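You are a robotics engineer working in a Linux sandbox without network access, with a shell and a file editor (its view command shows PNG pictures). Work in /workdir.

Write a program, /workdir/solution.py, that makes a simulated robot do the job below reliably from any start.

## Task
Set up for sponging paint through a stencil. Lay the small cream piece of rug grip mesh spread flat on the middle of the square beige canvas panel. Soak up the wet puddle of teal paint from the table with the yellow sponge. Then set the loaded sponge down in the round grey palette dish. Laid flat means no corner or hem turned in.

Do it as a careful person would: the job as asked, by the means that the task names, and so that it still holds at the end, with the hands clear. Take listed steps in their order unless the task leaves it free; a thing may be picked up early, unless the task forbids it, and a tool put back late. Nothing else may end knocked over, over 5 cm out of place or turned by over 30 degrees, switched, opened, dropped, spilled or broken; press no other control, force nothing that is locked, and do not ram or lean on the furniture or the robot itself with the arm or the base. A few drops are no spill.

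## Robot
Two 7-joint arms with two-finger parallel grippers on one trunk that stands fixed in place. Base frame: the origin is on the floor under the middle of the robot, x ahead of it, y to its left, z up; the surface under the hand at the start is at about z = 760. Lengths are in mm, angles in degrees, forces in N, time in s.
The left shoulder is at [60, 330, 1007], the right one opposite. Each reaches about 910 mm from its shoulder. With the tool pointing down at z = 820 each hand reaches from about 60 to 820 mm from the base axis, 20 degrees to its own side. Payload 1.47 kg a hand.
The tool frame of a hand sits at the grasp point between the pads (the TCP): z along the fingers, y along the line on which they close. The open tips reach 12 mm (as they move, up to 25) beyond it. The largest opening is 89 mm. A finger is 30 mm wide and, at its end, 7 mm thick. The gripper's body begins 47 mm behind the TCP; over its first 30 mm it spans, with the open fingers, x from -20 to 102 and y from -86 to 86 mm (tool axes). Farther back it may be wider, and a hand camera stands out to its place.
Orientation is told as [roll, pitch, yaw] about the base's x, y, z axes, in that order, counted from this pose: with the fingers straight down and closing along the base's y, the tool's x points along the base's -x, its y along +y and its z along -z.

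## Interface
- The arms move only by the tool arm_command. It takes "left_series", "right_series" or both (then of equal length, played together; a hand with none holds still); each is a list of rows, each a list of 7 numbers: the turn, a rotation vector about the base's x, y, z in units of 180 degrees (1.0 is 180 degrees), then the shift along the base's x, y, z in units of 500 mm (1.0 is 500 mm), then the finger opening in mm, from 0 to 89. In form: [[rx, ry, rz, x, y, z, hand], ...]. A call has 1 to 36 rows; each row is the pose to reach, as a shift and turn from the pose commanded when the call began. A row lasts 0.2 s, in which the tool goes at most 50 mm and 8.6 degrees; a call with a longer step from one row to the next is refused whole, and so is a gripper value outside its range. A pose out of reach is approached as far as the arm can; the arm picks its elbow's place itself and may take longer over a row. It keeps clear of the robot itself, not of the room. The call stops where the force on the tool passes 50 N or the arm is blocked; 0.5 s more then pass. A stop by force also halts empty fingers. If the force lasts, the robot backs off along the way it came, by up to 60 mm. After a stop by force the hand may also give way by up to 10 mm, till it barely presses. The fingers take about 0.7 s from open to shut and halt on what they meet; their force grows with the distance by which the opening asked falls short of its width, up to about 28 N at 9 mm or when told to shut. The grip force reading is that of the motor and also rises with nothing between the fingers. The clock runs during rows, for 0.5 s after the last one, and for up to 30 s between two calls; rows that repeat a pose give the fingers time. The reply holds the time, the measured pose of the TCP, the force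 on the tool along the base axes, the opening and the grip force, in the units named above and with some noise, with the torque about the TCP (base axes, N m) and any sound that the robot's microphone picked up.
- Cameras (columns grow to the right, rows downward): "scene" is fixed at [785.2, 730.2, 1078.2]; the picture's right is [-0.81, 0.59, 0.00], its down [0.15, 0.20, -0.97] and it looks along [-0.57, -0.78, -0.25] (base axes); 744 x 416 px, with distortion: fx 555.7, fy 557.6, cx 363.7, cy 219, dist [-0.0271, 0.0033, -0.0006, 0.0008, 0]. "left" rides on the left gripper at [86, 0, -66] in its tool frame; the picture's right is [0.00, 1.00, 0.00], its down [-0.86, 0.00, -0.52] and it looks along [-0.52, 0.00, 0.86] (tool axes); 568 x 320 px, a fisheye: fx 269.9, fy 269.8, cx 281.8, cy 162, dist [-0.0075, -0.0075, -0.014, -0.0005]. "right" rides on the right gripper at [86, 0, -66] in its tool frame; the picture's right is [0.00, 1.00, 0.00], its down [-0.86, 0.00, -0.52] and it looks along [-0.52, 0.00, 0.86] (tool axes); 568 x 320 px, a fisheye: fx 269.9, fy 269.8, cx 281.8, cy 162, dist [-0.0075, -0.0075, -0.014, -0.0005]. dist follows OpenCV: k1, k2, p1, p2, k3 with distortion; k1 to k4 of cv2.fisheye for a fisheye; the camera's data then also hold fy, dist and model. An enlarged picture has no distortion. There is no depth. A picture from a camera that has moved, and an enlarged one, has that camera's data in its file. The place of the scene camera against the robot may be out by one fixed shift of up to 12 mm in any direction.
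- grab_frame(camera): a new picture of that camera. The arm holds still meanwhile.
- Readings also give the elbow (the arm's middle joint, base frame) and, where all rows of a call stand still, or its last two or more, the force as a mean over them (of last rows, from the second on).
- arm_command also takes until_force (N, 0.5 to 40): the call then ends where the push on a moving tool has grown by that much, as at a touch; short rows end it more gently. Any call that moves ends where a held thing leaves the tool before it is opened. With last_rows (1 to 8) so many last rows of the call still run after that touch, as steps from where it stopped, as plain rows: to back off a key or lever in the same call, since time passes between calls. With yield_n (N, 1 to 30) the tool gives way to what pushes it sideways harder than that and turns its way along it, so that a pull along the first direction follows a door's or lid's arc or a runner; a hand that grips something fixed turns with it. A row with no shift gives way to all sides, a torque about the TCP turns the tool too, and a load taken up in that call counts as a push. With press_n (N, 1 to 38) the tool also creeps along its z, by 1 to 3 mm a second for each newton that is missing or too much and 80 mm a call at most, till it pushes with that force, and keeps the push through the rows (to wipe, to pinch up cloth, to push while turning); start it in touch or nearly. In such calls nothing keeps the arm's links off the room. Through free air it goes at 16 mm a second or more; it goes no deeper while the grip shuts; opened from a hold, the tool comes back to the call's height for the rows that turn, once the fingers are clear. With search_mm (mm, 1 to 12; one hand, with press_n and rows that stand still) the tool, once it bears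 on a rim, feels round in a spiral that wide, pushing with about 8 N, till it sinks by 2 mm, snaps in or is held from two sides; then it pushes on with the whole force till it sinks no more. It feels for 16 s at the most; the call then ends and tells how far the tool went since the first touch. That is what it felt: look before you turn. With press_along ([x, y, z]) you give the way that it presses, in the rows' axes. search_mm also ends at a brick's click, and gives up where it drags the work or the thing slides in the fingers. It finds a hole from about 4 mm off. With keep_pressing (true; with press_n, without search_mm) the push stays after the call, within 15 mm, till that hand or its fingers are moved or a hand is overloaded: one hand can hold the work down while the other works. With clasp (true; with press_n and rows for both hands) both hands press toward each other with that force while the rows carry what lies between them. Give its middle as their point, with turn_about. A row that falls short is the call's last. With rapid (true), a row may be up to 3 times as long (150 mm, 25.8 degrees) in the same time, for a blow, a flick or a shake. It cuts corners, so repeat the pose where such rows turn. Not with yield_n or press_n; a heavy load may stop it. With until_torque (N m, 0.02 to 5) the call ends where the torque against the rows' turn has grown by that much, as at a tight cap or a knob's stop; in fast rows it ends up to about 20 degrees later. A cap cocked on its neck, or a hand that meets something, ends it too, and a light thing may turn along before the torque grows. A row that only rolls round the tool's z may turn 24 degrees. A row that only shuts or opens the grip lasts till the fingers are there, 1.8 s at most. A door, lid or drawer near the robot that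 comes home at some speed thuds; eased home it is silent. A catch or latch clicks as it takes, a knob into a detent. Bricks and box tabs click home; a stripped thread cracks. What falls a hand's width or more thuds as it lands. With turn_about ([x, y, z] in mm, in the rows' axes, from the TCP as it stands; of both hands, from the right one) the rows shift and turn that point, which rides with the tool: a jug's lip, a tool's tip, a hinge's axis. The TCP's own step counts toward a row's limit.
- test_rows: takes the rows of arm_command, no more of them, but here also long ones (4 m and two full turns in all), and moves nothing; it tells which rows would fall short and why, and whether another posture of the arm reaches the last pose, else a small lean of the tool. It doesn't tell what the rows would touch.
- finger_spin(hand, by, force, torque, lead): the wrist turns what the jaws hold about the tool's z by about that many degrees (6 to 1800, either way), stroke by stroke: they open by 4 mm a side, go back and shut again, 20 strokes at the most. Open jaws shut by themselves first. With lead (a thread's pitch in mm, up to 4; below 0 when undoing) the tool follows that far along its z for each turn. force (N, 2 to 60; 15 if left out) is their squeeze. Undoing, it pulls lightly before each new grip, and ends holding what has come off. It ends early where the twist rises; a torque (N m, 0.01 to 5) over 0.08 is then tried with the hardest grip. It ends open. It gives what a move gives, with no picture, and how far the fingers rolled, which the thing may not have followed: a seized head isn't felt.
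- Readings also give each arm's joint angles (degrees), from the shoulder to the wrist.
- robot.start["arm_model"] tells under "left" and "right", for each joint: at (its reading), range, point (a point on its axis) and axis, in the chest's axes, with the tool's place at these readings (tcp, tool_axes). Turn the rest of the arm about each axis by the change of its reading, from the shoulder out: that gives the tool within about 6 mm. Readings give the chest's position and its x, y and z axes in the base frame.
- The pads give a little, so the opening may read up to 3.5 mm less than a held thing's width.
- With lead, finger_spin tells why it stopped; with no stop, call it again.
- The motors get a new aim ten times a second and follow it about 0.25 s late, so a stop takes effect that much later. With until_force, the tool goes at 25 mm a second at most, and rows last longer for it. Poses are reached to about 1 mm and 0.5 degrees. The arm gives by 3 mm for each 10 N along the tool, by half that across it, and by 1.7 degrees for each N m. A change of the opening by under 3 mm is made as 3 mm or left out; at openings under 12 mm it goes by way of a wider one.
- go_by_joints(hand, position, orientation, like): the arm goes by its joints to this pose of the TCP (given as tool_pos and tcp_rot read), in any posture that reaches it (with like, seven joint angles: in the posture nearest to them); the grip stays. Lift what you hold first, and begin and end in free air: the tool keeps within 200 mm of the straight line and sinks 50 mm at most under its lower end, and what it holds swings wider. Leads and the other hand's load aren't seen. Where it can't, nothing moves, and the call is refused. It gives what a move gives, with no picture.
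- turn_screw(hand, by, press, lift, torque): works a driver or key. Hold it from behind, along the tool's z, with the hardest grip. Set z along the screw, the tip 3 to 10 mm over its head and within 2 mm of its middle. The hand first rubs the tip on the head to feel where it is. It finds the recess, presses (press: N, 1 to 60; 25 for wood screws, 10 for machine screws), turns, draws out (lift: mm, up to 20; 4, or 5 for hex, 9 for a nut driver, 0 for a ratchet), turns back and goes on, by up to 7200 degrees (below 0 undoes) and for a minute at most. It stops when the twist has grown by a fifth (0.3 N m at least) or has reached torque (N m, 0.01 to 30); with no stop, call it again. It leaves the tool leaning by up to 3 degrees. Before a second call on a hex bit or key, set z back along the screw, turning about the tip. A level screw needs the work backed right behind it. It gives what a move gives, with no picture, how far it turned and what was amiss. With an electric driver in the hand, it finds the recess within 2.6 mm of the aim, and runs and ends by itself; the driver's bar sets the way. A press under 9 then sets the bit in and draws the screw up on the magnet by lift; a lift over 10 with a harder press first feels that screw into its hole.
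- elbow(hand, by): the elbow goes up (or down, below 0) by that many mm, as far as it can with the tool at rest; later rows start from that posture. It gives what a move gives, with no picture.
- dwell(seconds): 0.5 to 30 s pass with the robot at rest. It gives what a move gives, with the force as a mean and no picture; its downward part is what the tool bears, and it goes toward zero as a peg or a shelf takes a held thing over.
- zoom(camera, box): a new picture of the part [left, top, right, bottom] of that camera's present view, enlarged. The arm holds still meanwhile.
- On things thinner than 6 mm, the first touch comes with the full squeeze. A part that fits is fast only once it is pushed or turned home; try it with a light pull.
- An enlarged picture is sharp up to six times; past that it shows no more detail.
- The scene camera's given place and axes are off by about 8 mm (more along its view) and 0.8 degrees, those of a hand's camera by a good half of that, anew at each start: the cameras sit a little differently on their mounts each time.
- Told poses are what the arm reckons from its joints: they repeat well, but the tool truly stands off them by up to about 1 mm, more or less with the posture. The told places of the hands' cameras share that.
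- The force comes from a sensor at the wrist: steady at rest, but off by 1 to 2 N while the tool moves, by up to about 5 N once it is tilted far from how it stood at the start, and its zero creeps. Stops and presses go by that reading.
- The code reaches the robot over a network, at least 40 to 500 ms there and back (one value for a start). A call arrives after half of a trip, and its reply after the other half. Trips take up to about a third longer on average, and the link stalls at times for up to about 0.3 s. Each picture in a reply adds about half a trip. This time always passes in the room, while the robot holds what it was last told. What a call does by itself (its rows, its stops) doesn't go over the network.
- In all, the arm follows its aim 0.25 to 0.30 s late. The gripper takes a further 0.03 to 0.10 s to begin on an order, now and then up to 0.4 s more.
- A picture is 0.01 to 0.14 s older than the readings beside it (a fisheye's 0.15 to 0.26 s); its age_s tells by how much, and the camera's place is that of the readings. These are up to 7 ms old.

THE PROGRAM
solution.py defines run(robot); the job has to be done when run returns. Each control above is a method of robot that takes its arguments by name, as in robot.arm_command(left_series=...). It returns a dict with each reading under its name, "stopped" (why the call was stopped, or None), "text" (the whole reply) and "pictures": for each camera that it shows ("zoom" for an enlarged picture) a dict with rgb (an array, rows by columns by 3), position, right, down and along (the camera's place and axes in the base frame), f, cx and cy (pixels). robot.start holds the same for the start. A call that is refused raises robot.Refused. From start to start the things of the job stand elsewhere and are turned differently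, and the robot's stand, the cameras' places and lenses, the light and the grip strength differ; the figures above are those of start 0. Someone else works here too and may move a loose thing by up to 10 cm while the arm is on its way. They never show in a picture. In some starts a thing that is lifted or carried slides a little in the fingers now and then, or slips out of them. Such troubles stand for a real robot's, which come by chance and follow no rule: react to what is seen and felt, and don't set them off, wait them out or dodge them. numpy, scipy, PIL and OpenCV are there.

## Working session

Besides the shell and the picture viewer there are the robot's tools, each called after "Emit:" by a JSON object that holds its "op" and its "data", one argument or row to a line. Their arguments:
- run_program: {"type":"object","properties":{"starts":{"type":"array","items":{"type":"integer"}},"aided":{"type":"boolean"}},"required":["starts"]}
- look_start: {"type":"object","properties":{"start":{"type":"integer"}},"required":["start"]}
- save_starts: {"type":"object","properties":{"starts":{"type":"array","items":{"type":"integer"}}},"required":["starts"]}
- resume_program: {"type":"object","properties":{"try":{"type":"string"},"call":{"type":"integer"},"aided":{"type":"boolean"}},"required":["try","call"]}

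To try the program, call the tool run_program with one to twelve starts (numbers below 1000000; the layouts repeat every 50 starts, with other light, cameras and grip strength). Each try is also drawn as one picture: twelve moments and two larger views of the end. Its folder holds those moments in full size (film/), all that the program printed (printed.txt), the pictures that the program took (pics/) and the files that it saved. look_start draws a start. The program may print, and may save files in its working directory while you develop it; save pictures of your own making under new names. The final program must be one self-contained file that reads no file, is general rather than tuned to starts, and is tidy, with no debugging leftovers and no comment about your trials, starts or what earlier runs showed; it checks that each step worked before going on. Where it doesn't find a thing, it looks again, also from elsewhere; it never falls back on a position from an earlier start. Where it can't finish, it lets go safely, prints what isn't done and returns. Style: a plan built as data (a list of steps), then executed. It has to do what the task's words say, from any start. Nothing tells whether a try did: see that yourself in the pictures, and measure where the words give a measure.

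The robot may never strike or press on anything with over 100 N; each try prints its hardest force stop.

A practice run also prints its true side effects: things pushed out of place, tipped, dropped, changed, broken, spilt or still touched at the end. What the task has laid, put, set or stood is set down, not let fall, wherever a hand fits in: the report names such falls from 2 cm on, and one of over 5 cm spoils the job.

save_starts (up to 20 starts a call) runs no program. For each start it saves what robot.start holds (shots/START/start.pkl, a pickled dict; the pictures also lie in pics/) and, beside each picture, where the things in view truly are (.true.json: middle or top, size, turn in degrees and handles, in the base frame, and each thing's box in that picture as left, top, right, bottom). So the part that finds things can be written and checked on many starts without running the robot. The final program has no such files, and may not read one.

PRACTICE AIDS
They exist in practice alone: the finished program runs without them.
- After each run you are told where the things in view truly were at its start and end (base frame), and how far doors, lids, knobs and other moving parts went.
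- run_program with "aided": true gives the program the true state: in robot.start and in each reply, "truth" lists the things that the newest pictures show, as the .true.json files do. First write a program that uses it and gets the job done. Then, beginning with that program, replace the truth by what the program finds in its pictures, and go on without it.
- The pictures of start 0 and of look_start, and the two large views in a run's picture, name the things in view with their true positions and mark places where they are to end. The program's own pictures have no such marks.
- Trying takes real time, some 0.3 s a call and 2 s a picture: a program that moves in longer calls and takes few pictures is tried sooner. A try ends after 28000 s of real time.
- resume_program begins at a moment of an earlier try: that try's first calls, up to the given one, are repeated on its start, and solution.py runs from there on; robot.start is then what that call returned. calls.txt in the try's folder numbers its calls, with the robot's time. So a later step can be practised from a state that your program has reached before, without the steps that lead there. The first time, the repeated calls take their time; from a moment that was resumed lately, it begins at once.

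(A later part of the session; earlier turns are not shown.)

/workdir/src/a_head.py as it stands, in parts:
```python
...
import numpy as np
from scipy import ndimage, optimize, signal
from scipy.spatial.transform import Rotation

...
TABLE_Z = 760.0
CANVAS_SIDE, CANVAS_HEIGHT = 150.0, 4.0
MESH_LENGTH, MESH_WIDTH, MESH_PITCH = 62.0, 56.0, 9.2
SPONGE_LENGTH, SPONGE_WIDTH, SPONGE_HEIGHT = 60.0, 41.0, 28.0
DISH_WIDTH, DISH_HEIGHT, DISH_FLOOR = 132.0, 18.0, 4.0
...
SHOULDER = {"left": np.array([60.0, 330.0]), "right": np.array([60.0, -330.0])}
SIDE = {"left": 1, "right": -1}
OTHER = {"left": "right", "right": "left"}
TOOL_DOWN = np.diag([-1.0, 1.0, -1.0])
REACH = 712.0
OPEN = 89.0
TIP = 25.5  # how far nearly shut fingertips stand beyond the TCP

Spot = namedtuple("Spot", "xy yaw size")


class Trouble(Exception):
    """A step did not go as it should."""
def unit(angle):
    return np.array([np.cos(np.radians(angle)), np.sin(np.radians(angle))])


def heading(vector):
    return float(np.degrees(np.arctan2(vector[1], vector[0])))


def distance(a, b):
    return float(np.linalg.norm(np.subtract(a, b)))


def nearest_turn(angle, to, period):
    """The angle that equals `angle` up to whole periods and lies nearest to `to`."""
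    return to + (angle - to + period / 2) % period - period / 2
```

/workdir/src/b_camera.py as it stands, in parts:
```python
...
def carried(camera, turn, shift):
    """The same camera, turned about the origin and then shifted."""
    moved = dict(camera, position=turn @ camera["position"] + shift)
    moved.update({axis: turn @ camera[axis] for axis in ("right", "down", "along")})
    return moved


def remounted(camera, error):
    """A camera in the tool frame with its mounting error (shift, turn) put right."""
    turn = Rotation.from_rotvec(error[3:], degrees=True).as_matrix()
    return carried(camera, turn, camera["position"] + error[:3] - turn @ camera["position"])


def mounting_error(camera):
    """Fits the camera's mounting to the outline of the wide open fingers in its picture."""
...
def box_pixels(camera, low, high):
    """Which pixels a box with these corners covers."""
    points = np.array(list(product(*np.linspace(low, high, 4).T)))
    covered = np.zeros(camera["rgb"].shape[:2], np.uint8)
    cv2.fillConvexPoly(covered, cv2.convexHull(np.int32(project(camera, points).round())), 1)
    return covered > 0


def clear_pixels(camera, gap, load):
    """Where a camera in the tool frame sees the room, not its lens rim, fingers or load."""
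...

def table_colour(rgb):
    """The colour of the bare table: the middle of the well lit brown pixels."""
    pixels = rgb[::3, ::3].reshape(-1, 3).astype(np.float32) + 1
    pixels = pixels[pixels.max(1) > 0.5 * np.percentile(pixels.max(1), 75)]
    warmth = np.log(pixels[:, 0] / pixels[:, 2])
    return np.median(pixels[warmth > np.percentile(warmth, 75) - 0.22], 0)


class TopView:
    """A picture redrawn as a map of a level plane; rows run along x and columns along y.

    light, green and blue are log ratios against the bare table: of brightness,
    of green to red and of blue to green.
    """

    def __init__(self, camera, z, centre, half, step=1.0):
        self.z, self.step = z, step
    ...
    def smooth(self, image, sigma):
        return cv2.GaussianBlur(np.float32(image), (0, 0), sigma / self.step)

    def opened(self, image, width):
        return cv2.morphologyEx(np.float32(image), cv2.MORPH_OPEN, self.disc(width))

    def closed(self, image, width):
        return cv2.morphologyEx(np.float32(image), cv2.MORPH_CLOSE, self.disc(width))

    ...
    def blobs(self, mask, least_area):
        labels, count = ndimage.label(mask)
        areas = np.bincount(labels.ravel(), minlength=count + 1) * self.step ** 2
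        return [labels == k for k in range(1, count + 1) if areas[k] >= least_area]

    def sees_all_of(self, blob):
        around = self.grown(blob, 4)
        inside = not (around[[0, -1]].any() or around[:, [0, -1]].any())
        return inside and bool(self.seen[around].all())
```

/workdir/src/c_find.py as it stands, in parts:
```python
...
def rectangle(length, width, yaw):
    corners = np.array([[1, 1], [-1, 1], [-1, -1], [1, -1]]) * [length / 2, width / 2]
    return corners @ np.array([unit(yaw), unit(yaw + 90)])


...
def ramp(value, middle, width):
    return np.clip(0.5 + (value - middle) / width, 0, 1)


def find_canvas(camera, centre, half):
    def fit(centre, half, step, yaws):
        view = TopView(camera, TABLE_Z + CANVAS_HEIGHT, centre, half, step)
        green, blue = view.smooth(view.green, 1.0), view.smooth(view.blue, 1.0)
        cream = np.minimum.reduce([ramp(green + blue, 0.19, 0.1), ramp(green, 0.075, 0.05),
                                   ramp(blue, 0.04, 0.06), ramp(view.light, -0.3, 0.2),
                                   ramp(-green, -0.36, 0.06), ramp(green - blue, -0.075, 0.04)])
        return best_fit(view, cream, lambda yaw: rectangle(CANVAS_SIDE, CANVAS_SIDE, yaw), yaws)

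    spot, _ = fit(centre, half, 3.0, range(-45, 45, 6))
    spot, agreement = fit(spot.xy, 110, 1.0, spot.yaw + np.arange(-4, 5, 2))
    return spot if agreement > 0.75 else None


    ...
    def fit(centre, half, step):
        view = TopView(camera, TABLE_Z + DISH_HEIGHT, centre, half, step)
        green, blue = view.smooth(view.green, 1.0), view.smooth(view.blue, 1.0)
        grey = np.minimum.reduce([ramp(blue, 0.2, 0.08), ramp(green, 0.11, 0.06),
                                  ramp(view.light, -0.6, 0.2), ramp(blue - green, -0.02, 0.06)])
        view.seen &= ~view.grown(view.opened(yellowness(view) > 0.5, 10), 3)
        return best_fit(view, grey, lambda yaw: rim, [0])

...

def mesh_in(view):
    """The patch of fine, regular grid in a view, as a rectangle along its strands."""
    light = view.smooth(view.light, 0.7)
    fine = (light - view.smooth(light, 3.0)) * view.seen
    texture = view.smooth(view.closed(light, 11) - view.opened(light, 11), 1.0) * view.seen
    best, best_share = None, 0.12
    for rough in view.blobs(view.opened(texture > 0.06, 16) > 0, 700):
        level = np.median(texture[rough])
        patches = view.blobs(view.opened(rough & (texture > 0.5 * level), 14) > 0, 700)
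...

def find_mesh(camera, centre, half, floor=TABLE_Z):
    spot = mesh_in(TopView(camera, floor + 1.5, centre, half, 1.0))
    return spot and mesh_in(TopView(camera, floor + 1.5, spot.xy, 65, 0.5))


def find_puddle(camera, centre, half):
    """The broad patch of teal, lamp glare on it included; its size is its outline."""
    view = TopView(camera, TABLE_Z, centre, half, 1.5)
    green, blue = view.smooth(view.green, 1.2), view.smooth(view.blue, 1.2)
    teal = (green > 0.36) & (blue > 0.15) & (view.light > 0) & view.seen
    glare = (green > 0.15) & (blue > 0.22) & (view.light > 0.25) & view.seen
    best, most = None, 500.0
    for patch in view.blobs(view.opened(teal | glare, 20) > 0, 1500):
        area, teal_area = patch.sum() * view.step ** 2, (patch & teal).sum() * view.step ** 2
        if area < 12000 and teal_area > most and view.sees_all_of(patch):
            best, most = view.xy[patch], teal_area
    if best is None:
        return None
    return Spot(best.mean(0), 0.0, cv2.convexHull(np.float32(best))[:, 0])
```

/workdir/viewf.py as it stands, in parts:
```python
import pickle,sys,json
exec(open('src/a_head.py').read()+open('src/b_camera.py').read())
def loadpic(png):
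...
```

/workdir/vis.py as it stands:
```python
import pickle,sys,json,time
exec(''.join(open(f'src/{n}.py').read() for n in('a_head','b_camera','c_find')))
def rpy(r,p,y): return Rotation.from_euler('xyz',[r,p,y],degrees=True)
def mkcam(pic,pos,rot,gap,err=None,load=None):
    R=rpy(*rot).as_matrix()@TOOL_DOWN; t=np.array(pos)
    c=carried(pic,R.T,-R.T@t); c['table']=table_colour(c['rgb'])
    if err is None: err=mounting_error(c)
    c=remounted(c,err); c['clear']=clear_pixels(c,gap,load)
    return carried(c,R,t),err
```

```bash
cd /workdir; python3 - <<'E'
s=open('src/b_camera.py').read()
a=s.index('def table_colour'); b=s.index('class TopView')
s=s[:a]+'''def table_colour(rgb):
    """The colour of the bare table, which fills most of the middle of an overview."""
    rows, columns = rgb.shape[:2]
    middle = rgb[int(0.3 * rows):int(0.62 * rows), int(0.18 * columns):int(0.82 * columns)]
    return np.median(middle.reshape(-1, 3), 0).astype(np.float32)


'''+s[b:]
open('src/b_camera.py','w').write(s)
s=open('src/c_find.py').read()
s=s.replace("""ramp(-green, -0.36, 0.06), ramp(green - blue, -0.075, 0.04)])""","""ramp(-green, -0.38, 0.06), ramp(green - blue, -0.11, 0.04)])""")
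s=s.replace("""    spot, agreement = fit(spot.xy, 110, 1.0, spot.yaw + np.arange(-4, 5, 2))
    return spot if agreement > 0.75 else None""","""    spot, agreement = fit(spot.xy, 125, 1.0, spot.yaw + np.arange(-4, 5, 2))
    return spot if agreement > 0.78 else None""")
s=s.replace("(view.light > 0) & view.seen","(view.light > -0.3) & view.seen")
a=s.index('def mesh_in'); b=s.index('def find_mesh')
s=s[:a]+'''def strand_direction(xy, ripple):
    """The direction of a square grid in these samples, and its share of their contrast."""
    ripple = ripple - ripple.mean()
    rates = 2j * np.pi / (MESH_PITCH * np.array([0.95, 1.0, 1.05]))

    def share(yaw):
        power = sum((abs(np.exp(np.outer(rates, xy @ unit(yaw + turn))) @ ripple) ** 2).max()
                    for turn in (0, 90))
        return 2 * power / (len(xy) * (ripple ** 2).sum())

    rough = max(range(0, 90, 4), key=share)
    yaw = max(rough + np.arange(-3, 3.1, 0.5), key=share)
    return float(yaw), share(yaw)


def mesh_in(view):
    """The patch of fine, regular grid in a view.

    The yaw runs along its length, toward the edge with the loose strand ends;
    the size holds the grid's two sides and how fully it fills that rectangle.
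    """
    light = view.smooth(view.light, 0.7)
    ripple = (light - view.smooth(light, 3.0)) * view.seen
    texture = view.smooth(view.closed(light, 11) - view.opened(light, 11), 1.0) * view.seen
    found = []
    for rough in view.blobs(view.opened(texture > 0.06, 16) > 0, 900):
        plain = rough & (texture > 0.5 * np.median(texture[rough]))
        for patch in view.blobs(view.opened(plain, 14) > 0, 900):
            area = patch.sum() * view.step ** 2
            if area < 2 * MESH_LENGTH * MESH_WIDTH and view.sees_all_of(patch):
                yaw, share = strand_direction(view.xy[patch], ripple[patch])
                found.append((share, yaw, view.xy[patch]))
    share, yaw, xy = max(found, key=lambda item: item[0], default=(0, 0, None))
    if share < 0.2:
        return None

    def extent(yaw):
        axes = np.array([unit(yaw), unit(yaw + 90)])
        low, high = np.percentile(xy @ axes.T, [5, 95], axis=0)
        return (low + high) / 2 @ axes, (high - low) / 0.89

    def fringe(yaw):
        centre, sides = extent(yaw)
        along, across = (view.xy - centre) @ unit(yaw), (view.xy - centre) @ unit(yaw + 90)
        strip = (abs(along - sides[0] / 2 - 2) < 1.5) & (abs(across) < sides[1] / 2)
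        return abs(ripple[strip] @ np.exp(2j * np.pi * across[strip] / MESH_PITCH))

    yaw = max(yaw + np.arange(0, 360, 90), key=fringe)
    centre, sides = extent(yaw)
    filled = len(xy) * view.step ** 2 / sides.prod()
    return Spot(centre + 2 * unit(yaw), float(yaw), (*sides, filled))


'''+s[b:]
open('src/c_find.py','w').write(s)
E
cat > src/d_arm.py <<'E'
def mesh_between_fingers(camera):
    """Whether the folded mesh stands out before the fingertips, for a camera in the tool frame."""
    light = np.log(cv2.GaussianBlur(camera["rgb"][..., 2].astype(np.float32), (0, 0), 1.0) + 4)
    edges = abs(cv2.Sobel(light, cv2.CV_32F, 1, 0)) / 8
    ahead = box_pixels(camera, [24, -12, 24], [30, 12, 40])
    beside = box_pixels(camera, [24, -36, 24], [30, 36, 40])
    beside &= ~box_pixels(camera, [20, -22, 20], [34, 22, 44])
    return np.percentile(edges[ahead], 85) > 2 * np.percentile(edges[beside], 60) + 0.005


def sponge_between_fingers(camera):
    """Whether yellow fills the gap between the fingers, for a camera in the tool frame."""
    pixels = camera["rgb"][box_pixels(camera, [-12, -10, 12], [20, 10, 20])]
    red, green, blue = np.log((pixels + 4.0) / (camera["table"] + 4)).T
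    return np.median(1.7 * (green - red) - (blue - green)) > 0.12


# ---------------------------------------------------------------- the arms

LOADS = {None: None,
         "mesh": ([-34, -17, 8], [34, 17, 48]),
         "sponge": ([-36, -25, 3], [36, 25, 42])}


class Arm:
    """One arm with its gripper and its camera."""

    def __init__(self, robot, readings, name):
        self.robot, self.readings, self.name = robot, readings, name
        self.opening = OPEN
        self.load = None
        self.table = None
        self.mounting = None

    def reading(self, what):
        return self.readings[f"{self.name}_{what}"]

    @property
    def position(self):
        return np.array(self.reading("tool_pos"), float)

    @property
    def angles(self):
        return np.array(self.reading("tcp_rot"), float)

    @property
    def yaw(self):
        return self.angles[2]

    def spare_reach(self, xy, z=TABLE_Z):
        return REACH - 0.3 * max(0.0, z - 860) - distance(xy, SHOULDER[self.name])

    def within_reach(self, xy, z):
        inward = unit(heading(SHOULDER[self.name] - xy))
        return xy + inward * max(0.0, -self.spare_reach(xy, z))

    def easy_yaw(self, xy, turn=40):
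        """A yaw over this place that leaves the wrist room to turn both ways."""
        return heading(xy - SHOULDER[self.name]) + SIDE[self.name] * turn

    def grasp_yaw(self, spot):
        """Of the two ways to close across a thing's width, the one that the wrist allows."""
        near = nearest_turn(spot.yaw, self.yaw, 180)
        if abs(near - self.easy_yaw(spot.xy, 82)) < 98:
            return near
        return nearest_turn(spot.yaw, self.easy_yaw(spot.xy, 82), 180)

    def play(self, rows, **options):
        """Runs rows of [turn, shift, opening] and tells why they stopped, if they did."""
        rows = [[float(value) for value in row] for row in rows]
        reply = self.robot.arm_command(**{f"{self.name}_series": rows}, **options)
        self.readings.update(reply)
        self.opening = rows[-1][6]
        return reply["stopped"]

    def rows_to(self, position, angles, opening, stride):
        start = Rotation.from_euler("xyz", self.angles, degrees=True)
        shift, swing = position - self.position, angles - self.angles
        count = int(np.clip(np.ceil(np.linalg.norm(shift) / stride), 1, 36))
        count = max(count, int(np.ceil(np.linalg.norm(swing) / 7.5)))
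        rows = []
        for part in np.arange(1, count + 1) / count:
            turn = Rotation.from_euler("xyz", self.angles + swing * part, degrees=True)
            rows.append([*(turn * start.inv()).as_rotvec() / np.pi, *shift * part / 500, opening])
        return rows

    def move(self, xy=None, z=None, yaw=None, pitch=0.0, opening=None, stride=None, slack=3.0):
        """Goes in a straight line to a pose, and makes sure that it got there."""
        position = self.position
        position[:2] = position[:2] if xy is None else xy
        position[2] = position[2] if z is None else z
        angles = np.array([0.0, pitch, self.yaw if yaw is None else yaw])
        opening = self.opening if opening is None else opening
        stride = stride or (25 if self.load else 42)
        for _ in range(3):
            stopped = self.play(self.rows_to(position, angles, opening, stride))
            if stopped:
                raise Trouble(f"the {self.name} arm {stopped}")
            if distance(position, self.position) < slack and distance(angles, self.angles) < slack:
                return
        raise Trouble(f"the {self.name} arm cannot reach {position.round()}")

    def travel(self, xy, z, yaw, pitch=0.0):
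        """Rises first if need be, then goes over a place, or as near to it as it reaches."""
        if self.position[2] < min(z, CLEAR_Z) - 5:
            self.move(z=min(z, CLEAR_Z), slack=10)
        self.move(self.within_reach(xy, z), z, yaw, pitch, None if self.load else OPEN, slack=10)

    def touch_down(self, lowest, force):
        """Sinks slowly until it meets something, and gives the height at which it did."""
        goal = np.r_[self.position[:2], lowest]
        angles = np.array([0.0, 0.0, self.yaw])
        if not self.play(self.rows_to(goal, angles, self.opening, 2.5), until_force=force):
            raise Trouble(f"the {self.name} hand met nothing below it")
        return self.position[2]

    def fingers(self, openings, **options):
        self.play([[0, 0, 0, 0, 0, 0, opening] for opening in openings], **options)

    def picture(self):
        """A new picture, with the camera in the tool frame."""
        reply = self.robot.grab_frame(camera=self.name)
        self.readings.update(reply)
        axes = self.axes()
        camera = carried(reply["pictures"][self.name], axes.T, -axes.T @ self.position)
        if self.table is None:
            self.table = table_colour(camera["rgb"])
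        camera["table"] = self.table
        gap = self.reading("finger_gap")
        if self.mounting is None and gap > OPEN - 1:
            self.mounting = mounting_error(camera)
        if self.mounting is not None:
            camera = remounted(camera, self.mounting)
        camera["clear"] = clear_pixels(camera, gap, LOADS[self.load])
        return camera

    def axes(self):
        return Rotation.from_euler("xyz", self.angles, degrees=True).as_matrix() @ TOOL_DOWN

    def look(self):
        """A new picture, with the camera in the base frame; a load must still be in the hand."""
        camera = self.picture()
        if self.load and not self.still_holds(camera):
            lost, self.load = self.load, None
            raise Trouble(f"the {lost} is not in the {self.name} hand")
        return carried(camera, self.axes(), self.position)

    def still_holds(self, camera):
        if self.load == "mesh":
            return mesh_between_fingers(camera)
        return self.reading("grasp_force") > 1.0 and sponge_between_fingers(camera)


E
cat > src/e_job.py <<'E'
# ---------------------------------------------------------------- the job

FINDERS = {"mesh": find_mesh, "canvas": find_canvas, "sponge": find_sponge,
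           "dish": find_dish, "puddle": find_puddle}
RADIUS = {"mesh": 42, "canvas": 100, "sponge": 38, "dish": 68, "puddle": 48}

# Poses from which a hand overlooks the table: x, y to its own side, z, pitch.
LOOKOUTS = ((375, 230, 1085, 9), (400, 420, 1060, 15), (470, 90, 1040, 20), (330, 90, 1040, 15))
REST = (330, 430, 1060)


class Job:
    """The two arms, and what has been seen of the table."""

    def __init__(self, robot):
        readings = dict(robot.start)
        self.arms = {name: Arm(robot, readings, name) for name in ("right", "left")}
        self.places = {}
        self.felt_table = TABLE_Z
        self.paint_outline = None
        self.dry_stains = np.zeros((0, 2))
        self.table_clean = False

    def holder(self, thing):
        return next((arm for arm in self.arms.values() if arm.load == thing), None)

    def rest(self, arm):
        xy = np.array([REST[0], SIDE[arm.name] * REST[1]], float)
        if distance(arm.position, [*xy, REST[2]]) > 15:
            arm.travel(xy, REST[2], arm.easy_yaw(xy, 15))

    def make_way_for(self, arm):
        self.rest(self.arms[OTHER[arm.name]])

    def floor_under(self, xy):
        """The height of what bears a thing at this place."""
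        canvas, dish = self.places.get("canvas"), self.places.get("dish")
        if canvas:
            offset = xy - canvas.xy
            if max(abs(offset @ unit(canvas.yaw + turn)) for turn in (0, 90)) < CANVAS_SIDE / 2:
                return TABLE_Z + CANVAS_HEIGHT
        if dish and distance(xy, dish.xy) < DISH_WIDTH / 2:
            return TABLE_Z + DISH_FLOOR
        return TABLE_Z

    def spot(self, camera, thing, centre, half):
        """Finds a thing in a picture and notes its place."""
        found = FINDERS[thing](camera, centre, half)
        if found and thing in ("mesh", "sponge") and self.floor_under(found.xy) > TABLE_Z:
            found = FINDERS[thing](camera, found.xy, 70, self.floor_under(found.xy))
        if found:
            self.places[thing] = found
        return found

    def search(self, things):
        """Looks over the whole table, from one lookout after another, until all are found."""
        missing = list(things)
        for number, (x, y, z, pitch) in enumerate(LOOKOUTS):
            cameras = []
            for arm in sorted(self.arms.values(), key=lambda arm: -SIDE[arm.name] * arm.position[1],
                              reverse=True):
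                if number > 0:
                    self.make_way_for(arm)
                arm.travel(np.array([x, SIDE[arm.name] * y], float), z, 0.0, pitch)
                cameras.append(arm.look())
            for thing in list(missing):
                views = []
                for camera in cameras:
                    below = np.array([460.0, camera["position"][1]])
                    if self.spot(camera, thing, below, np.array([270, 440])):
                        views.append((distance(self.places[thing].xy, below), self.places[thing]))
                if views:
                    self.places[thing] = min(views, key=lambda view: view[0])[1]
                    missing.remove(thing)
            if not missing:
                return
        raise Trouble("nowhere to be seen: " + ", ".join(missing))

    def locate(self, arm, thing, z, yaw):
        """Looks at a thing from over its last known place, and farther afield if it is gone."""
        last = self.places[thing].xy
        for rise, pitch, half in ((0, 0, 140), (60, 25, 220)):
            arm.travel(last, z + rise, yaw, pitch)
            if self.spot(arm.look(), thing, last, half):
                return self.places[thing]
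        self.search([thing])
        self.make_way_for(arm)
        return self.places[thing]

    def settle_over(self, arm, thing, z, yaw_for):
        """Follows a thing until two looks agree; gives its spot, or None if it is out of reach."""
        for _ in range(5):
            before = self.places[thing]
            yaw = yaw_for(before)
            spot = self.locate(arm, thing, z, yaw)
            if arm.spare_reach(spot.xy) < 0:
                return None
            overhead = distance(arm.position, [*spot.xy, z]) < 15
            if overhead and distance(spot.xy, before.xy) < 8 and abs(yaw_for(spot) - yaw) < 10:
                return spot
        raise Trouble(f"the {thing} does not stay in view")

    def clearance(self, points, things):
        return min(np.linalg.norm(points - self.places[thing].xy, axis=-1).min() - RADIUS[thing]
                   for thing in things if thing in self.places)

    def free_spot(self, thing, arms):
        """A bare place in line with the things on the table that these arms all reach."""
        ends = self.places["canvas"].xy, self.places["dish"].xy
        spots = [xy + [shift, 0] for xy in np.linspace(*ends, 40) for shift in (-25, 0, 25)]
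        spots = [xy for xy in spots if all(arm.spare_reach(xy) > 40 for arm in arms)]
        if not spots:
            raise Trouble(f"no place to set the {thing} down")
        return max(spots, key=lambda xy: self.clearance(xy, set(self.places) - {thing}))

    def carry(self, arm, goal, yaw):
        """Takes the load toward a place, bearing away from the paint and from other things."""
        start, z = arm.position[:2], CARRY_Z[arm.load]
        others = {"sponge", "puddle"} - {arm.load} if arm.load == "mesh" else {"mesh"}

        def route(bow):
            return [start + (goal - start) * part + [bow, 0] for part in (0.25, 0.75)]

        def merit(bow):
            corners = [start, *route(bow), goal]
            line = np.vstack([np.linspace(a, b, 12) for a, b in zip(corners, corners[1:])])
            stretch = min(0.0, *(arm.spare_reach(xy) - 5 for xy in route(bow)))
            return min(self.clearance(line, others), 45) - 0.05 * bow + 10 * stretch

        bow = max((0, 30, 60, 90), key=merit) if distance(start, goal) > 200 else 0
        if bow:
            for xy in route(bow):
                arm.travel(xy, z, (arm.yaw + yaw) / 2)
        arm.travel(goal, z, yaw)

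    def take(self, thing, goals, grasp, set_down):
        """Gets a thing into a hand that reaches all its goals, by way of the other if need be."""
        for _ in range(4):
            stops = [self.places[name].xy for name in goals]
            able = [arm for arm in self.arms.values() if min(map(arm.spare_reach, stops)) > 0]
            if not able:
                raise Trouble(f"no one arm reaches the {' and the '.join(goals)}")
            wanted = max(able, key=lambda arm: min(map(arm.spare_reach, stops)))
            arm = self.holder(thing)
            if arm in able:
                return
            if arm:
                xy = self.free_spot(thing, self.arms.values())
                self.carry(arm, xy, arm.easy_yaw(xy))
                set_down(self, arm)
                continue
            xy = self.places[thing].xy
            arm = wanted if wanted.spare_reach(xy) > 0 else self.arms[OTHER[wanted.name]]
            if arm.spare_reach(xy) < 0:
                raise Trouble(f"the {thing} is out of reach")
            self.make_way_for(arm)
            if self.settle_over(arm, thing, LOOK_Z, arm.grasp_yaw):
                spot = self.settle_over(arm, thing, CLOSE_LOOK_Z[thing], arm.grasp_yaw)
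                if spot:
                    grasp(self, arm, spot)
        if not self.holder(thing):
            raise Trouble(f"the {thing} was not picked up")


def survey(job):
    job.search(["canvas", "dish", "mesh", "sponge", "puddle"])


def all_found(job):
    return set(job.places) == set(FINDERS)


def pinch_mesh(job, arm, spot):
    """Gathers a loose fold along the mesh's middle; a tight one would leave a crease."""
    floor = job.floor_under(spot.xy)
    arm.move(spot.xy, floor + TIP + 12, arm.grasp_yaw(spot), opening=MESH_SPAN, slack=1.5)
    touch = arm.touch_down(floor + TIP - 12, 2.0)
    if touch > floor + TIP + 10:
        raise Trouble("something is in the way over the mesh")
    job.felt_table = touch - TIP - 2.0 - (floor - TABLE_Z)
    arm.fingers([MESH_SPAN] * 3 + [20, 15, MESH_HOLD, MESH_HOLD], press_n=5)
    arm.load = "mesh"
    arm.move(z=CARRY_Z["mesh"], stride=12)


def release_mesh(job, arm):
    """Brings the hanging edges down to the surface and lets the fold spring open on it."""
    xy = arm.position[:2]
    floor = job.floor_under(xy) + job.felt_table - TABLE_Z
    arm.move(z=floor + MESH_HANG, stride=8, slack=1.5)
    arm.load = None
    job.places["mesh"] = Spot(xy, arm.yaw, None)
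    arm.fingers([14, 17, 20, 24, 30, 36])
    arm.move(z=floor + 90, stride=15)


def pick_up_mesh(job):
    job.take("mesh", ["canvas"], pinch_mesh, release_mesh)


def holds_mesh(job):
    return job.holder("mesh").look() is not None


def lay_mesh(job):
    arm = job.holder("mesh")

    def square_with(canvas):
        return nearest_turn(canvas.yaw, arm.easy_yaw(canvas.xy, 30), 90)

    job.carry(arm, job.places["canvas"].xy, square_with(job.places["canvas"]))
    canvas = job.settle_over(arm, "canvas", CARRY_Z["mesh"], square_with)
    if not canvas:
        raise Trouble("the canvas is out of this arm's reach")
    arm.move(canvas.xy, yaw=square_with(canvas), slack=1.5)
    release_mesh(job, arm)


def nearest_arm(job, thing):
    arm = max(job.arms.values(), key=lambda arm: arm.spare_reach(job.places[thing].xy))
    job.make_way_for(arm)
    return arm


def mesh_is_laid(job):
    arm = nearest_arm(job, "canvas")
    yaw = nearest_turn(job.places["canvas"].yaw, arm.easy_yaw(job.places["canvas"].xy, 30), 90)
    canvas = job.locate(arm, "canvas", LOOK_Z, yaw)
    mesh = job.locate(arm, "mesh", LOOK_Z - 40, yaw)
    along, across, filled = mesh.size
    flat = min(along, across) > MESH_WIDTH - 3 and filled > 0.94
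    return flat and distance(mesh.xy, canvas.xy) < 12


def grip_sponge(job, arm, spot):
    """Takes the sponge lightly by its sides, the fingertips well above its underside."""
    floor = job.floor_under(spot.xy)
    arm.move(spot.xy, yaw=arm.grasp_yaw(spot), opening=SPONGE_SPAN, slack=2.0)
    arm.move(z=floor + SPONGE_HANG, stride=12)
    arm.fingers([44, 38, SPONGE_HOLD, SPONGE_HOLD])
    arm.load = "sponge"
    arm.move(z=CARRY_Z["sponge"], stride=12)


def lower_sponge(arm, floor):
    """Brings the sponge down until it bears on the surface at that height."""
    arm.move(z=floor + SPONGE_HANG + 14, stride=10)
    return arm.touch_down(floor + TIP, 1.5)


def release_sponge(job, arm):
    xy = arm.position[:2]
    floor = job.floor_under(xy)
    lower_sponge(arm, floor)
    arm.load = None
    job.places["sponge"] = Spot(xy, arm.yaw, None)
    arm.fingers([38, 44, 50, SPONGE_SPAN])
    arm.move(z=floor + 90, stride=15)


def pick_up_sponge(job):
    job.take("sponge", ["dish"] if job.table_clean else ["puddle", "dish"],
             grip_sponge, release_sponge)


def holds_sponge(job):
    return job.holder("sponge").look() is not None


def look_at_paint(job, arm, side):
    """A picture of the puddle's place, past one side of the held sponge."""
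    xy = job.places["puddle"].xy
    yaw = arm.easy_yaw(xy)
    arm.travel(xy + 25 * unit(yaw) + side * 90 * unit(yaw + 90), CARRY_Z["sponge"], yaw)
    return arm.look()


def wiping_path(outline, yaw):
    """Overlapping lanes along the fingers' closing line: over the paint, then wider and back."""
    axes = np.array([unit(yaw), unit(yaw + 90)])
    low, high = (outline @ axes.T).min(0), (outline @ axes.T).max(0)
    middle = (low + high) / 2
    path, way = [middle], 1
    for order, margin in ((1, np.array([8, 14])), (-1, np.array([16, 30]))):
        half = np.maximum((high - low) / 2 + margin - [SPONGE_LENGTH / 2, SPONGE_WIDTH / 2], 8)
        for lane in np.linspace(-half[0], half[0], int(np.ceil(half[0] / 14)) + 1)[::order]:
            path += [middle + [lane, -way * half[1]], middle + [lane, way * half[1]]]
            way = -way
    return np.array(path + [middle]) @ axes


def wipe(arm, outline):
    path = wiping_path(outline, arm.yaw)
    arm.move(path[0])
    z = lower_sponge(arm, TABLE_Z) - WIPE_SQUASH
    if z < TABLE_Z + TIP + 2:
        raise Trouble("the sponge has ridden up between the fingers")
    arm.fingers([SPONGE_HOLD] * 5)
    for xy in path[1:]:
        arm.move(xy, z, stride=7, slack=5)
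    arm.move(z=CARRY_Z["sponge"], stride=10)


def soak_up_paint(job):
    if job.table_clean:
        return
    arm = job.holder("sponge")
    if job.paint_outline is None:
        side = np.sign((arm.position[:2] - job.places["puddle"].xy) @ unit(arm.yaw + 90)) or 1
        camera = look_at_paint(job, arm, side)
        job.spot(camera, "puddle", job.places["puddle"].xy, 110)
        job.paint_outline = job.places["puddle"].size
        teal = teal_points(camera, job.places["puddle"].xy)
        job.dry_stains = teal[~near(teal, job.paint_outline, 25)]
    wipe(arm, job.paint_outline)


def near(points, outline, margin):
    hull = cv2.convexHull(np.float32(outline))
    return np.array([cv2.pointPolygonTest(hull, tuple(map(float, xy)), True) > -margin
                     for xy in points], bool)


def paint_is_gone(job):
    if not job.table_clean:
        arm, xy = job.holder("sponge"), job.places["puddle"].xy
        left = np.vstack([teal_points(look_at_paint(job, arm, side), xy) for side in (-1, 1)])
        if len(job.dry_stains) and len(left):
            left = left[spatial.KDTree(job.dry_stains).query(left)[0] > 8]
        job.table_clean = len(left) < 30
        if not job.table_clean:
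            job.paint_outline = left
    return job.table_clean


def set_sponge_in_dish(job):
    arm = job.holder("sponge")

    def easy(dish):
        return arm.easy_yaw(dish.xy, 30)

    job.carry(arm, job.places["dish"].xy, easy(job.places["dish"]))
    dish = job.settle_over(arm, "dish", CARRY_Z["sponge"], easy)
    if not dish:
        raise Trouble("the dish is out of this arm's reach")
    arm.move(dish.xy, slack=2.0)
    release_sponge(job, arm)


def sponge_is_in_dish(job):
    arm = nearest_arm(job, "dish")
    yaw = arm.easy_yaw(job.places["dish"].xy, 30)
    dish = job.locate(arm, "dish", LOOK_Z, yaw)
    sponge = job.locate(arm, "sponge", LOOK_Z, yaw)
    return distance(sponge.xy, dish.xy) < 18


def clear_hands(job):
    for arm in job.arms.values():
        job.rest(arm)


def hands_are_clear(job):
    return all(arm.position[2] > CLEAR_Z and not arm.load for arm in job.arms.values())


# Each step is done and then checked; if either goes wrong, the plan goes on from `again`.
Step = namedtuple("Step", "name do check again")
PLAN = [
    Step("find the things", survey, all_found, "find the things"),
    Step("pick up the mesh", pick_up_mesh, holds_mesh, "pick up the mesh"),
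    Step("lay the mesh flat on the middle of the canvas", lay_mesh, mesh_is_laid,
         "pick up the mesh"),
    Step("pick up the sponge", pick_up_sponge, holds_sponge, "pick up the sponge"),
    Step("soak up the puddle", soak_up_paint, paint_is_gone, "pick up the sponge"),
    Step("set the sponge down in the dish", set_sponge_in_dish, sponge_is_in_dish,
         "pick up the sponge"),
    Step("clear the hands", clear_hands, hands_are_clear, "clear the hands"),
]
MOST_SETBACKS = 5


def recover(job):
    """After a setback: lifts a low hand and sees whether its load is still there."""
    for arm in job.arms.values():
        if arm.position[2] < CARRY_Z.get(arm.load, CLEAR_Z) - 5:
            arm.move(z=CARRY_Z.get(arm.load, CLEAR_Z), stride=12, slack=10)
        if arm.load and not arm.still_holds(arm.picture()):
            arm.load = None


def give_up(job):
    """Sets down whatever is held and takes the hands away."""
    for arm in job.arms.values():
        if arm.load:
            xy = job.free_spot(arm.load, [arm])
            job.carry(arm, xy, arm.easy_yaw(xy))
            (release_mesh if arm.load == "mesh" else release_sponge)(job, arm)
    clear_hands(job)


def run(robot):
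    job = Job(robot)
    names = [step.name for step in PLAN]
    setbacks = dict.fromkeys(names, 0)
    index, shaken = 0, False
    while index < len(PLAN) and max(setbacks.values()) <= MOST_SETBACKS:
        step = PLAN[index]
        try:
            if shaken:
                recover(job)
            step.do(job)
            if not step.check(job):
                raise Trouble("the check failed")
            print(f"done: {step.name}")
            index, shaken = index + 1, False
        except (Trouble, robot.Refused) as trouble:
            print(f"setback: {step.name}: {trouble}")
            setbacks[step.name] += 1
            index, shaken = names.index(step.again), True
    if index < len(PLAN):
        try:
            recover(job)
            give_up(job)
        except (Trouble, robot.Refused) as trouble:
            print(f"could not tidy up: {trouble}")
        print("not done: " + "; ".join(names[index:]))
E
python3 - <<'E'
s=open('/workdir/src/a_head.py').read()
s=s.replace("import ndimage, optimize, signal\n","import ndimage, optimize, signal, spatial\n")
s=s.replace("REACH = 712.0","REACH = 707.0")
s=s.replace('''
Spot = namedtuple''','''
# Heights of the TCP.
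CLEAR_Z = TABLE_Z + 110
LOOK_Z = TABLE_Z + 150
CLOSE_LOOK_Z = {"mesh": TABLE_Z + 62, "sponge": TABLE_Z + 78}
CARRY_Z = {"mesh": TABLE_Z + 77, "sponge": TABLE_Z + 72}

# Grasps: the opening before and while holding, and how far the thing hangs below the TCP.
MESH_SPAN, MESH_HOLD, MESH_HANG = 26.0, 11.0, 43.0
SPONGE_SPAN, SPONGE_HOLD, SPONGE_HANG = 58.0, 32.0, 37.0
WIPE_SQUASH = 2.0

Spot = namedtuple''')
open('/workdir/src/a_head.py','w').write(s)
s=open('/workdir/src/c_find.py').read()
s+='''def teal_points(camera, centre):
    """The square millimetres of table round a place that show teal, even as a thin film."""
    view = TopView(camera, TABLE_Z, centre, 90, 1.0)
    green, blue = (view.smooth(image, 0.6) for image in (view.green, view.blue))
    green, blue = (image - np.median(image[view.seen]) for image in (green, blue))
    teal = (green - 0.7 * blue > 0.06) & (blue > 0.05) & (view.light > -0.6)
    return view.xy[teal & view.seen]


'''
open('/workdir/src/c_find.py','w').write(s)
E
cat > src/z_debug.py <<'E'


# ---- development logging
_truth = {}
def _note(r):
    for t in (r.get('truth') or []):
        _truth[t['name'] + ('_top' if 'top' in t else '')] = t
_N = {'mesh': 'rug grip mesh', 'canvas': 'canvas panel', 'sponge': 'sponge', 'dish': 'palette'}
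_play, _picture, _spot, _holds, _teal = Arm.play, Arm.picture, Job.spot, Arm.still_holds, teal_points
import pickle
_count = [0]
def play(self, rows, **o):
    r = _play(self, rows, **o)
    g = self.reading
    print(f"   {self.readings['time_s']} {self.name[0]} n{len(rows)} {o or ''} {g('tool_pos')} {g('tcp_rot')} F{g('ft_force')} gap {g('finger_gap')} gf {g('grasp_force')} {r or ''}")
    return r
def picture(self):
    c = _picture(self); _note(self.readings); _count[0] += 1
    pickle.dump(dict(cam=c, axes=self.axes(), pos=self.position, load=self.load, name=self.name, truth=self.readings.get('truth'), gap=self.reading('finger_gap'), gf=self.reading('grasp_force')), open(f'p{_count[0]:03d}.pkl', 'wb'))
    m = _truth.get('rug grip mesh')
    extra = ''
    if m and self.load == 'mesh':
        extra = f"mesh {m['centre']} top {m['top_z']} low {[k[2] for k in m['own_corners']]}"
    if self.load == 'sponge' and 'sponge' in _truth:
        extra = f"sponge rel {((np.array(_truth['sponge']['centre']) - self.position) @ self.axes()).round(1)}"
    print(f"   PIC {_count[0]} {self.name} {extra}")
    return c
def spot(self, camera, thing, centre, half):
    f = _spot(self, camera, thing, centre, half)
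    t = _truth.get(_N.get(thing))
    e = '' if not (f and t) else f"err {(f.xy - t['centre'][:2]).round(1)} top {t.get('top_z')}"
    print('   SPOT', thing, f and (f.xy.round(1).tolist(), round(f.yaw, 1), np.round(f.size, 2).tolist() if thing == 'mesh' else ''), e)
    return f
def holds(self, camera):
    r = _holds(self, camera); print('   HOLDS', self.load, r); return r
def teal_points(camera, centre):
    r = _teal(camera, centre); print('   TEAL', len(r)); return r
Arm.play, Arm.picture, Job.spot, Arm.still_holds = play, picture, spot, holds
E
cat > build.sh <<'E'
cd /workdir
cat src/a_head.py src/b_camera.py src/c_find.py src/d_arm.py src/e_job.py > solution.py
if [ "$1" = dbg ]; then cat src/z_debug.py >> solution.py; fi
python3 -m py_compile solution.py
E
sh build.sh dbg; python3 t1.py 0 40 > /tmp/o.txt; grep -c "r .*canvas -\s" /tmp/o.txt; python3 - <<'E'
import re
for l in open('/tmp/o.txt'):
    p=l.split('|'); bad=[]
    for q in p[1:]:
        m=re.match(r' (\w+) (-?\d+),(-?\d+)( -?\d+)?',q)
        if m and (max(abs(int(m[2])),abs(int(m[3])))>10 and not (m[1]=='dish' and int(m[2])>300) or (m[1] in('mesh','sponge') and abs(int(m[4]))>4)): bad.append(q)
        if not m and ((p[0].split()[1]=='r' and q.split()[0] in('canvas',)) or (p[0].split()[1]=='l' and q.split()[0] in('mesh','dish','puddle'))): bad.append(q)
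    if bad: print(p[0],bad)
E
```

```text
1
 0 l  [' sponge 2,1 -8 ']
 3 r  [' mesh -9,3 -90 55x56 0.99 ']
 5 r  [' mesh -2,-5 90 53x55 0.99 ']
12 r  [' sponge 10,8 -86 ']
14 l  [' sponge -1,-2 -6 ']
17 l  [' sponge -0,-1 -5 ']
26 r  [' canvas - ']
32 r  [' mesh -1,-4 89 54x56 0.99 ', ' dish 0,-13 ']
35 l  [' sponge -1,0 6 ']
36 r  [' mesh -3,4 -90 56x57 0.99 ']
37 l  [' sponge -1,-5 7 ']
38 l  [' sponge -2,-1 -6 ']
38 r  [' mesh -6,-3 90 51x55 0.99 ']
```

```bash
cd /workdir && cat build.sh && wc -l src/*.py && cat src/a_head.py src/b_camera.py
```

```text
cd /workdir
cat src/a_head.py src/b_camera.py src/c_find.py src/d_arm.py src/e_job.py > solution.py
if [ "$1" = dbg ]; then cat src/z_debug.py >> solution.py; fi
python3 -m py_compile solution.py
   65 src/a_head.py
  132 src/b_camera.py
  181 src/c_find.py
  153 src/d_arm.py
  427 src/e_job.py
   38 src/z_debug.py
  996 total
"""Set up for sponging paint through a stencil.

The rug grip mesh goes flat onto the middle of the canvas panel, the puddle of
paint goes into the sponge, and the sponge goes into the palette dish.
Lengths are in mm, angles in degrees and forces in N, all in the base frame.
"""
from collections import namedtuple
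from itertools import product

import cv2
import numpy as np
from scipy import ndimage, optimize, signal, spatial
from scipy.spatial.transform import Rotation

# The things of the job.
TABLE_Z = 760.0
CANVAS_SIDE, CANVAS_HEIGHT = 150.0, 4.0
MESH_LENGTH, MESH_WIDTH, MESH_PITCH = 62.0, 56.0, 9.2
SPONGE_LENGTH, SPONGE_WIDTH, SPONGE_HEIGHT = 60.0, 41.0, 28.0
DISH_WIDTH, DISH_HEIGHT, DISH_FLOOR = 132.0, 18.0, 4.0

# The robot.
SHOULDER = {"left": np.array([60.0, 330.0]), "right": np.array([60.0, -330.0])}
SIDE = {"left": 1, "right": -1}
OTHER = {"left": "right", "right": "left"}
TOOL_DOWN = np.diag([-1.0, 1.0, -1.0])
REACH = 707.0
OPEN = 89.0
TIP = 25.5  # how far nearly shut fingertips stand beyond the TCP

# Heights of the TCP.
CLEAR_Z = TABLE_Z + 110
LOOK_Z = TABLE_Z + 150
CLOSE_LOOK_Z = {"mesh": TABLE_Z + 62, "sponge": TABLE_Z + 78}
CARRY_Z = {"mesh": TABLE_Z + 77, "sponge": TABLE_Z + 72}

# Grasps: the opening before and while holding, and how far the thing hangs below the TCP.
MESH_SPAN, MESH_HOLD, MESH_HANG = 26.0, 11.0, 43.0
SPONGE_SPAN, SPONGE_HOLD, SPONGE_HANG = 58.0, 32.0, 37.0
WIPE_SQUASH = 2.0

Spot = namedtuple("Spot", "xy yaw size")


class Trouble(Exception):
    """A step did not go as it should."""


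def unit(angle):
    return np.array([np.cos(np.radians(angle)), np.sin(np.radians(angle))])


def heading(vector):
    return float(np.degrees(np.arctan2(vector[1], vector[0])))


def distance(a, b):
    return float(np.linalg.norm(np.subtract(a, b)))


def nearest_turn(angle, to, period):
    """The angle that equals `angle` up to whole periods and lies nearest to `to`."""
    return to + (angle - to + period / 2) % period - period / 2


# ---------------------------------------------------------------- cameras

def project(camera, points):
    """The pixels at which a hand's fisheye camera shows these points."""
    offset = np.asarray(points, float) - camera["position"]
    x, y, z = (offset @ camera[axis] for axis in ("right", "down", "along"))
    radius = np.hypot(x, y) + 1e-9
    angle = np.minimum(np.arctan2(radius, z), 1.3)
    scale = angle * np.polyval([*camera["dist"][::-1], 1.0], angle ** 2) / radius
    return np.stack([camera["cx"] + camera["f"] * x * scale,
                     camera["cy"] + camera["fy"] * y * scale], -1)


def carried(camera, turn, shift):
    """The same camera, turned about the origin and then shifted."""
    moved = dict(camera, position=turn @ camera["position"] + shift)
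    moved.update({axis: turn @ camera[axis] for axis in ("right", "down", "along")})
    return moved


def remounted(camera, error):
    """A camera in the tool frame with its mounting error (shift, turn) put right."""
    turn = Rotation.from_rotvec(error[3:], degrees=True).as_matrix()
    return carried(camera, turn, camera["position"] + error[:3] - turn @ camera["position"])


def mounting_error(camera):
    """Fits the camera's mounting to the outline of the wide open fingers in its picture."""
    outline = []
    for side in (-1, 1):
        inner, outer = side * 45.1, side * 52.1
        outline += list(np.linspace([-10, inner, 11.4], [10, inner, 11.4], 6))
        outline += list(np.linspace([-15.4, inner, -10.6], [-15.4, inner, 5.4], 6))
        outline += list(np.linspace([15.4, outer, -0.6], [15.4, outer, 6.4], 4))
        outline += list(np.linspace([15.4, side * 47.1, 10.5], [15.4, side * 50.1, 10.5], 4))
    outline = np.array(outline)
    value = cv2.GaussianBlur(camera["rgb"].max(2).astype(np.float32), (0, 0), 0.6)
    dark = cv2.resize(value, None, fx=3, fy=3) < 0.55 * camera["table"].max()
    field = (ndimage.distance_transform_edt(~dark) - ndimage.distance_transform_edt(dark)) / 3

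    def misses(pixels):
        return ndimage.map_coordinates(field, [pixels[..., 1] * 3 + 1, pixels[..., 0] * 3 + 1],
                                       order=1, mode="nearest")

    def residuals(error):
        return np.r_[misses(project(remounted(camera, error), outline)) / 0.7,
                     error[:3] / 3.0, error[3:] / 0.3]

    shifts = np.array(list(product(np.arange(-12.0, 13.0, 2.0), repeat=3)))
    costs = np.minimum(abs(misses(project(camera, outline - shifts[:, None]))), 5).sum(1)
    first = np.r_[shifts[costs.argmin()], 0, 0, 0]
    fit = optimize.least_squares(residuals, first, loss="soft_l1", jac="3-point")
    return fit.x if np.median(abs(fit.fun[:len(outline)])) < 1.5 else None


def box_pixels(camera, low, high):
    """Which pixels a box with these corners covers."""
    points = np.array(list(product(*np.linspace(low, high, 4).T)))
    covered = np.zeros(camera["rgb"].shape[:2], np.uint8)
    cv2.fillConvexPoly(covered, cv2.convexHull(np.int32(project(camera, points).round())), 1)
    return covered > 0


def clear_pixels(camera, gap, load):
    """Where a camera in the tool frame sees the room, not its lens rim, fingers or load."""
    rows, columns = np.indices(camera["rgb"].shape[:2])
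    clear = np.hypot(columns - camera["cx"], rows - camera["cy"]) < 1.02 * camera["f"]
    tip = 2.0 + np.interp(gap, [20, 45, 70, OPEN], [TIP, 23.5, 19.0, 12.0])
    boxes = [load] if load else []
    for side in (-1, 1):
        boxes.append(([-18, side * (gap / 2 - 2), -30], [18, side * (gap / 2 + 12), tip]))
        boxes.append(([-20, side * (gap / 2 - 4), -60], [20, side * (gap / 2 + 36), tip - 30]))
    for low, high in boxes:
        clear &= ~box_pixels(camera, low, high)
    return clear


def table_colour(rgb):
    """The colour of the bare table, which fills most of the middle of an overview."""
    rows, columns = rgb.shape[:2]
    middle = rgb[int(0.3 * rows):int(0.62 * rows), int(0.18 * columns):int(0.82 * columns)]
    return np.median(middle.reshape(-1, 3), 0).astype(np.float32)


class TopView:
    """A picture redrawn as a map of a level plane; rows run along x and columns along y.

    light, green and blue are log ratios against the bare table: of brightness,
    of green to red and of blue to green.
    """

    def __init__(self, camera, z, centre, half, step=1.0):
        self.z, self.step = z, step
        self.eye = camera["position"]
        self.origin = np.asarray(centre, float) - half
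        cells = np.indices(np.int32(2 * np.ones(2) * half / step) + 1)
        self.xy = self.origin + np.moveaxis(cells, 0, -1) * step
        points = np.dstack([self.xy, np.full(cells.shape[1:], z)])
        pixels = project(camera, points).astype(np.float32)
        rgb = cv2.remap(camera["rgb"].astype(np.float32), pixels, None, cv2.INTER_LINEAR,
                        borderMode=cv2.BORDER_REPLICATE)
        self.seen = cv2.remap(np.uint8(camera["clear"]), pixels, None, cv2.INTER_NEAREST) > 0
        red, green, blue = np.moveaxis(np.log((rgb + 4) / (camera["table"] + 4)), -1, 0)
        self.light, self.green, self.blue = green, green - red, blue - green

    def disc(self, width):
        cells = int(width / self.step) // 2 * 2 + 1
        return cv2.getStructuringElement(cv2.MORPH_ELLIPSE, (cells, cells))

    def smooth(self, image, sigma):
        return cv2.GaussianBlur(np.float32(image), (0, 0), sigma / self.step)

    def opened(self, image, width):
        return cv2.morphologyEx(np.float32(image), cv2.MORPH_OPEN, self.disc(width))

    def closed(self, image, width):
        return cv2.morphologyEx(np.float32(image), cv2.MORPH_CLOSE, self.disc(width))

    def grown(self, mask, by):
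        return cv2.dilate(np.uint8(mask), self.disc(2 * by)) > 0

    def blobs(self, mask, least_area):
        labels, count = ndimage.label(mask)
        areas = np.bincount(labels.ravel(), minlength=count + 1) * self.step ** 2
        return [labels == k for k in range(1, count + 1) if areas[k] >= least_area]

    def sees_all_of(self, blob):
        around = self.grown(blob, 4)
        inside = not (around[[0, -1]].any() or around[:, [0, -1]].any())
        return inside and bool(self.seen[around].all())
```

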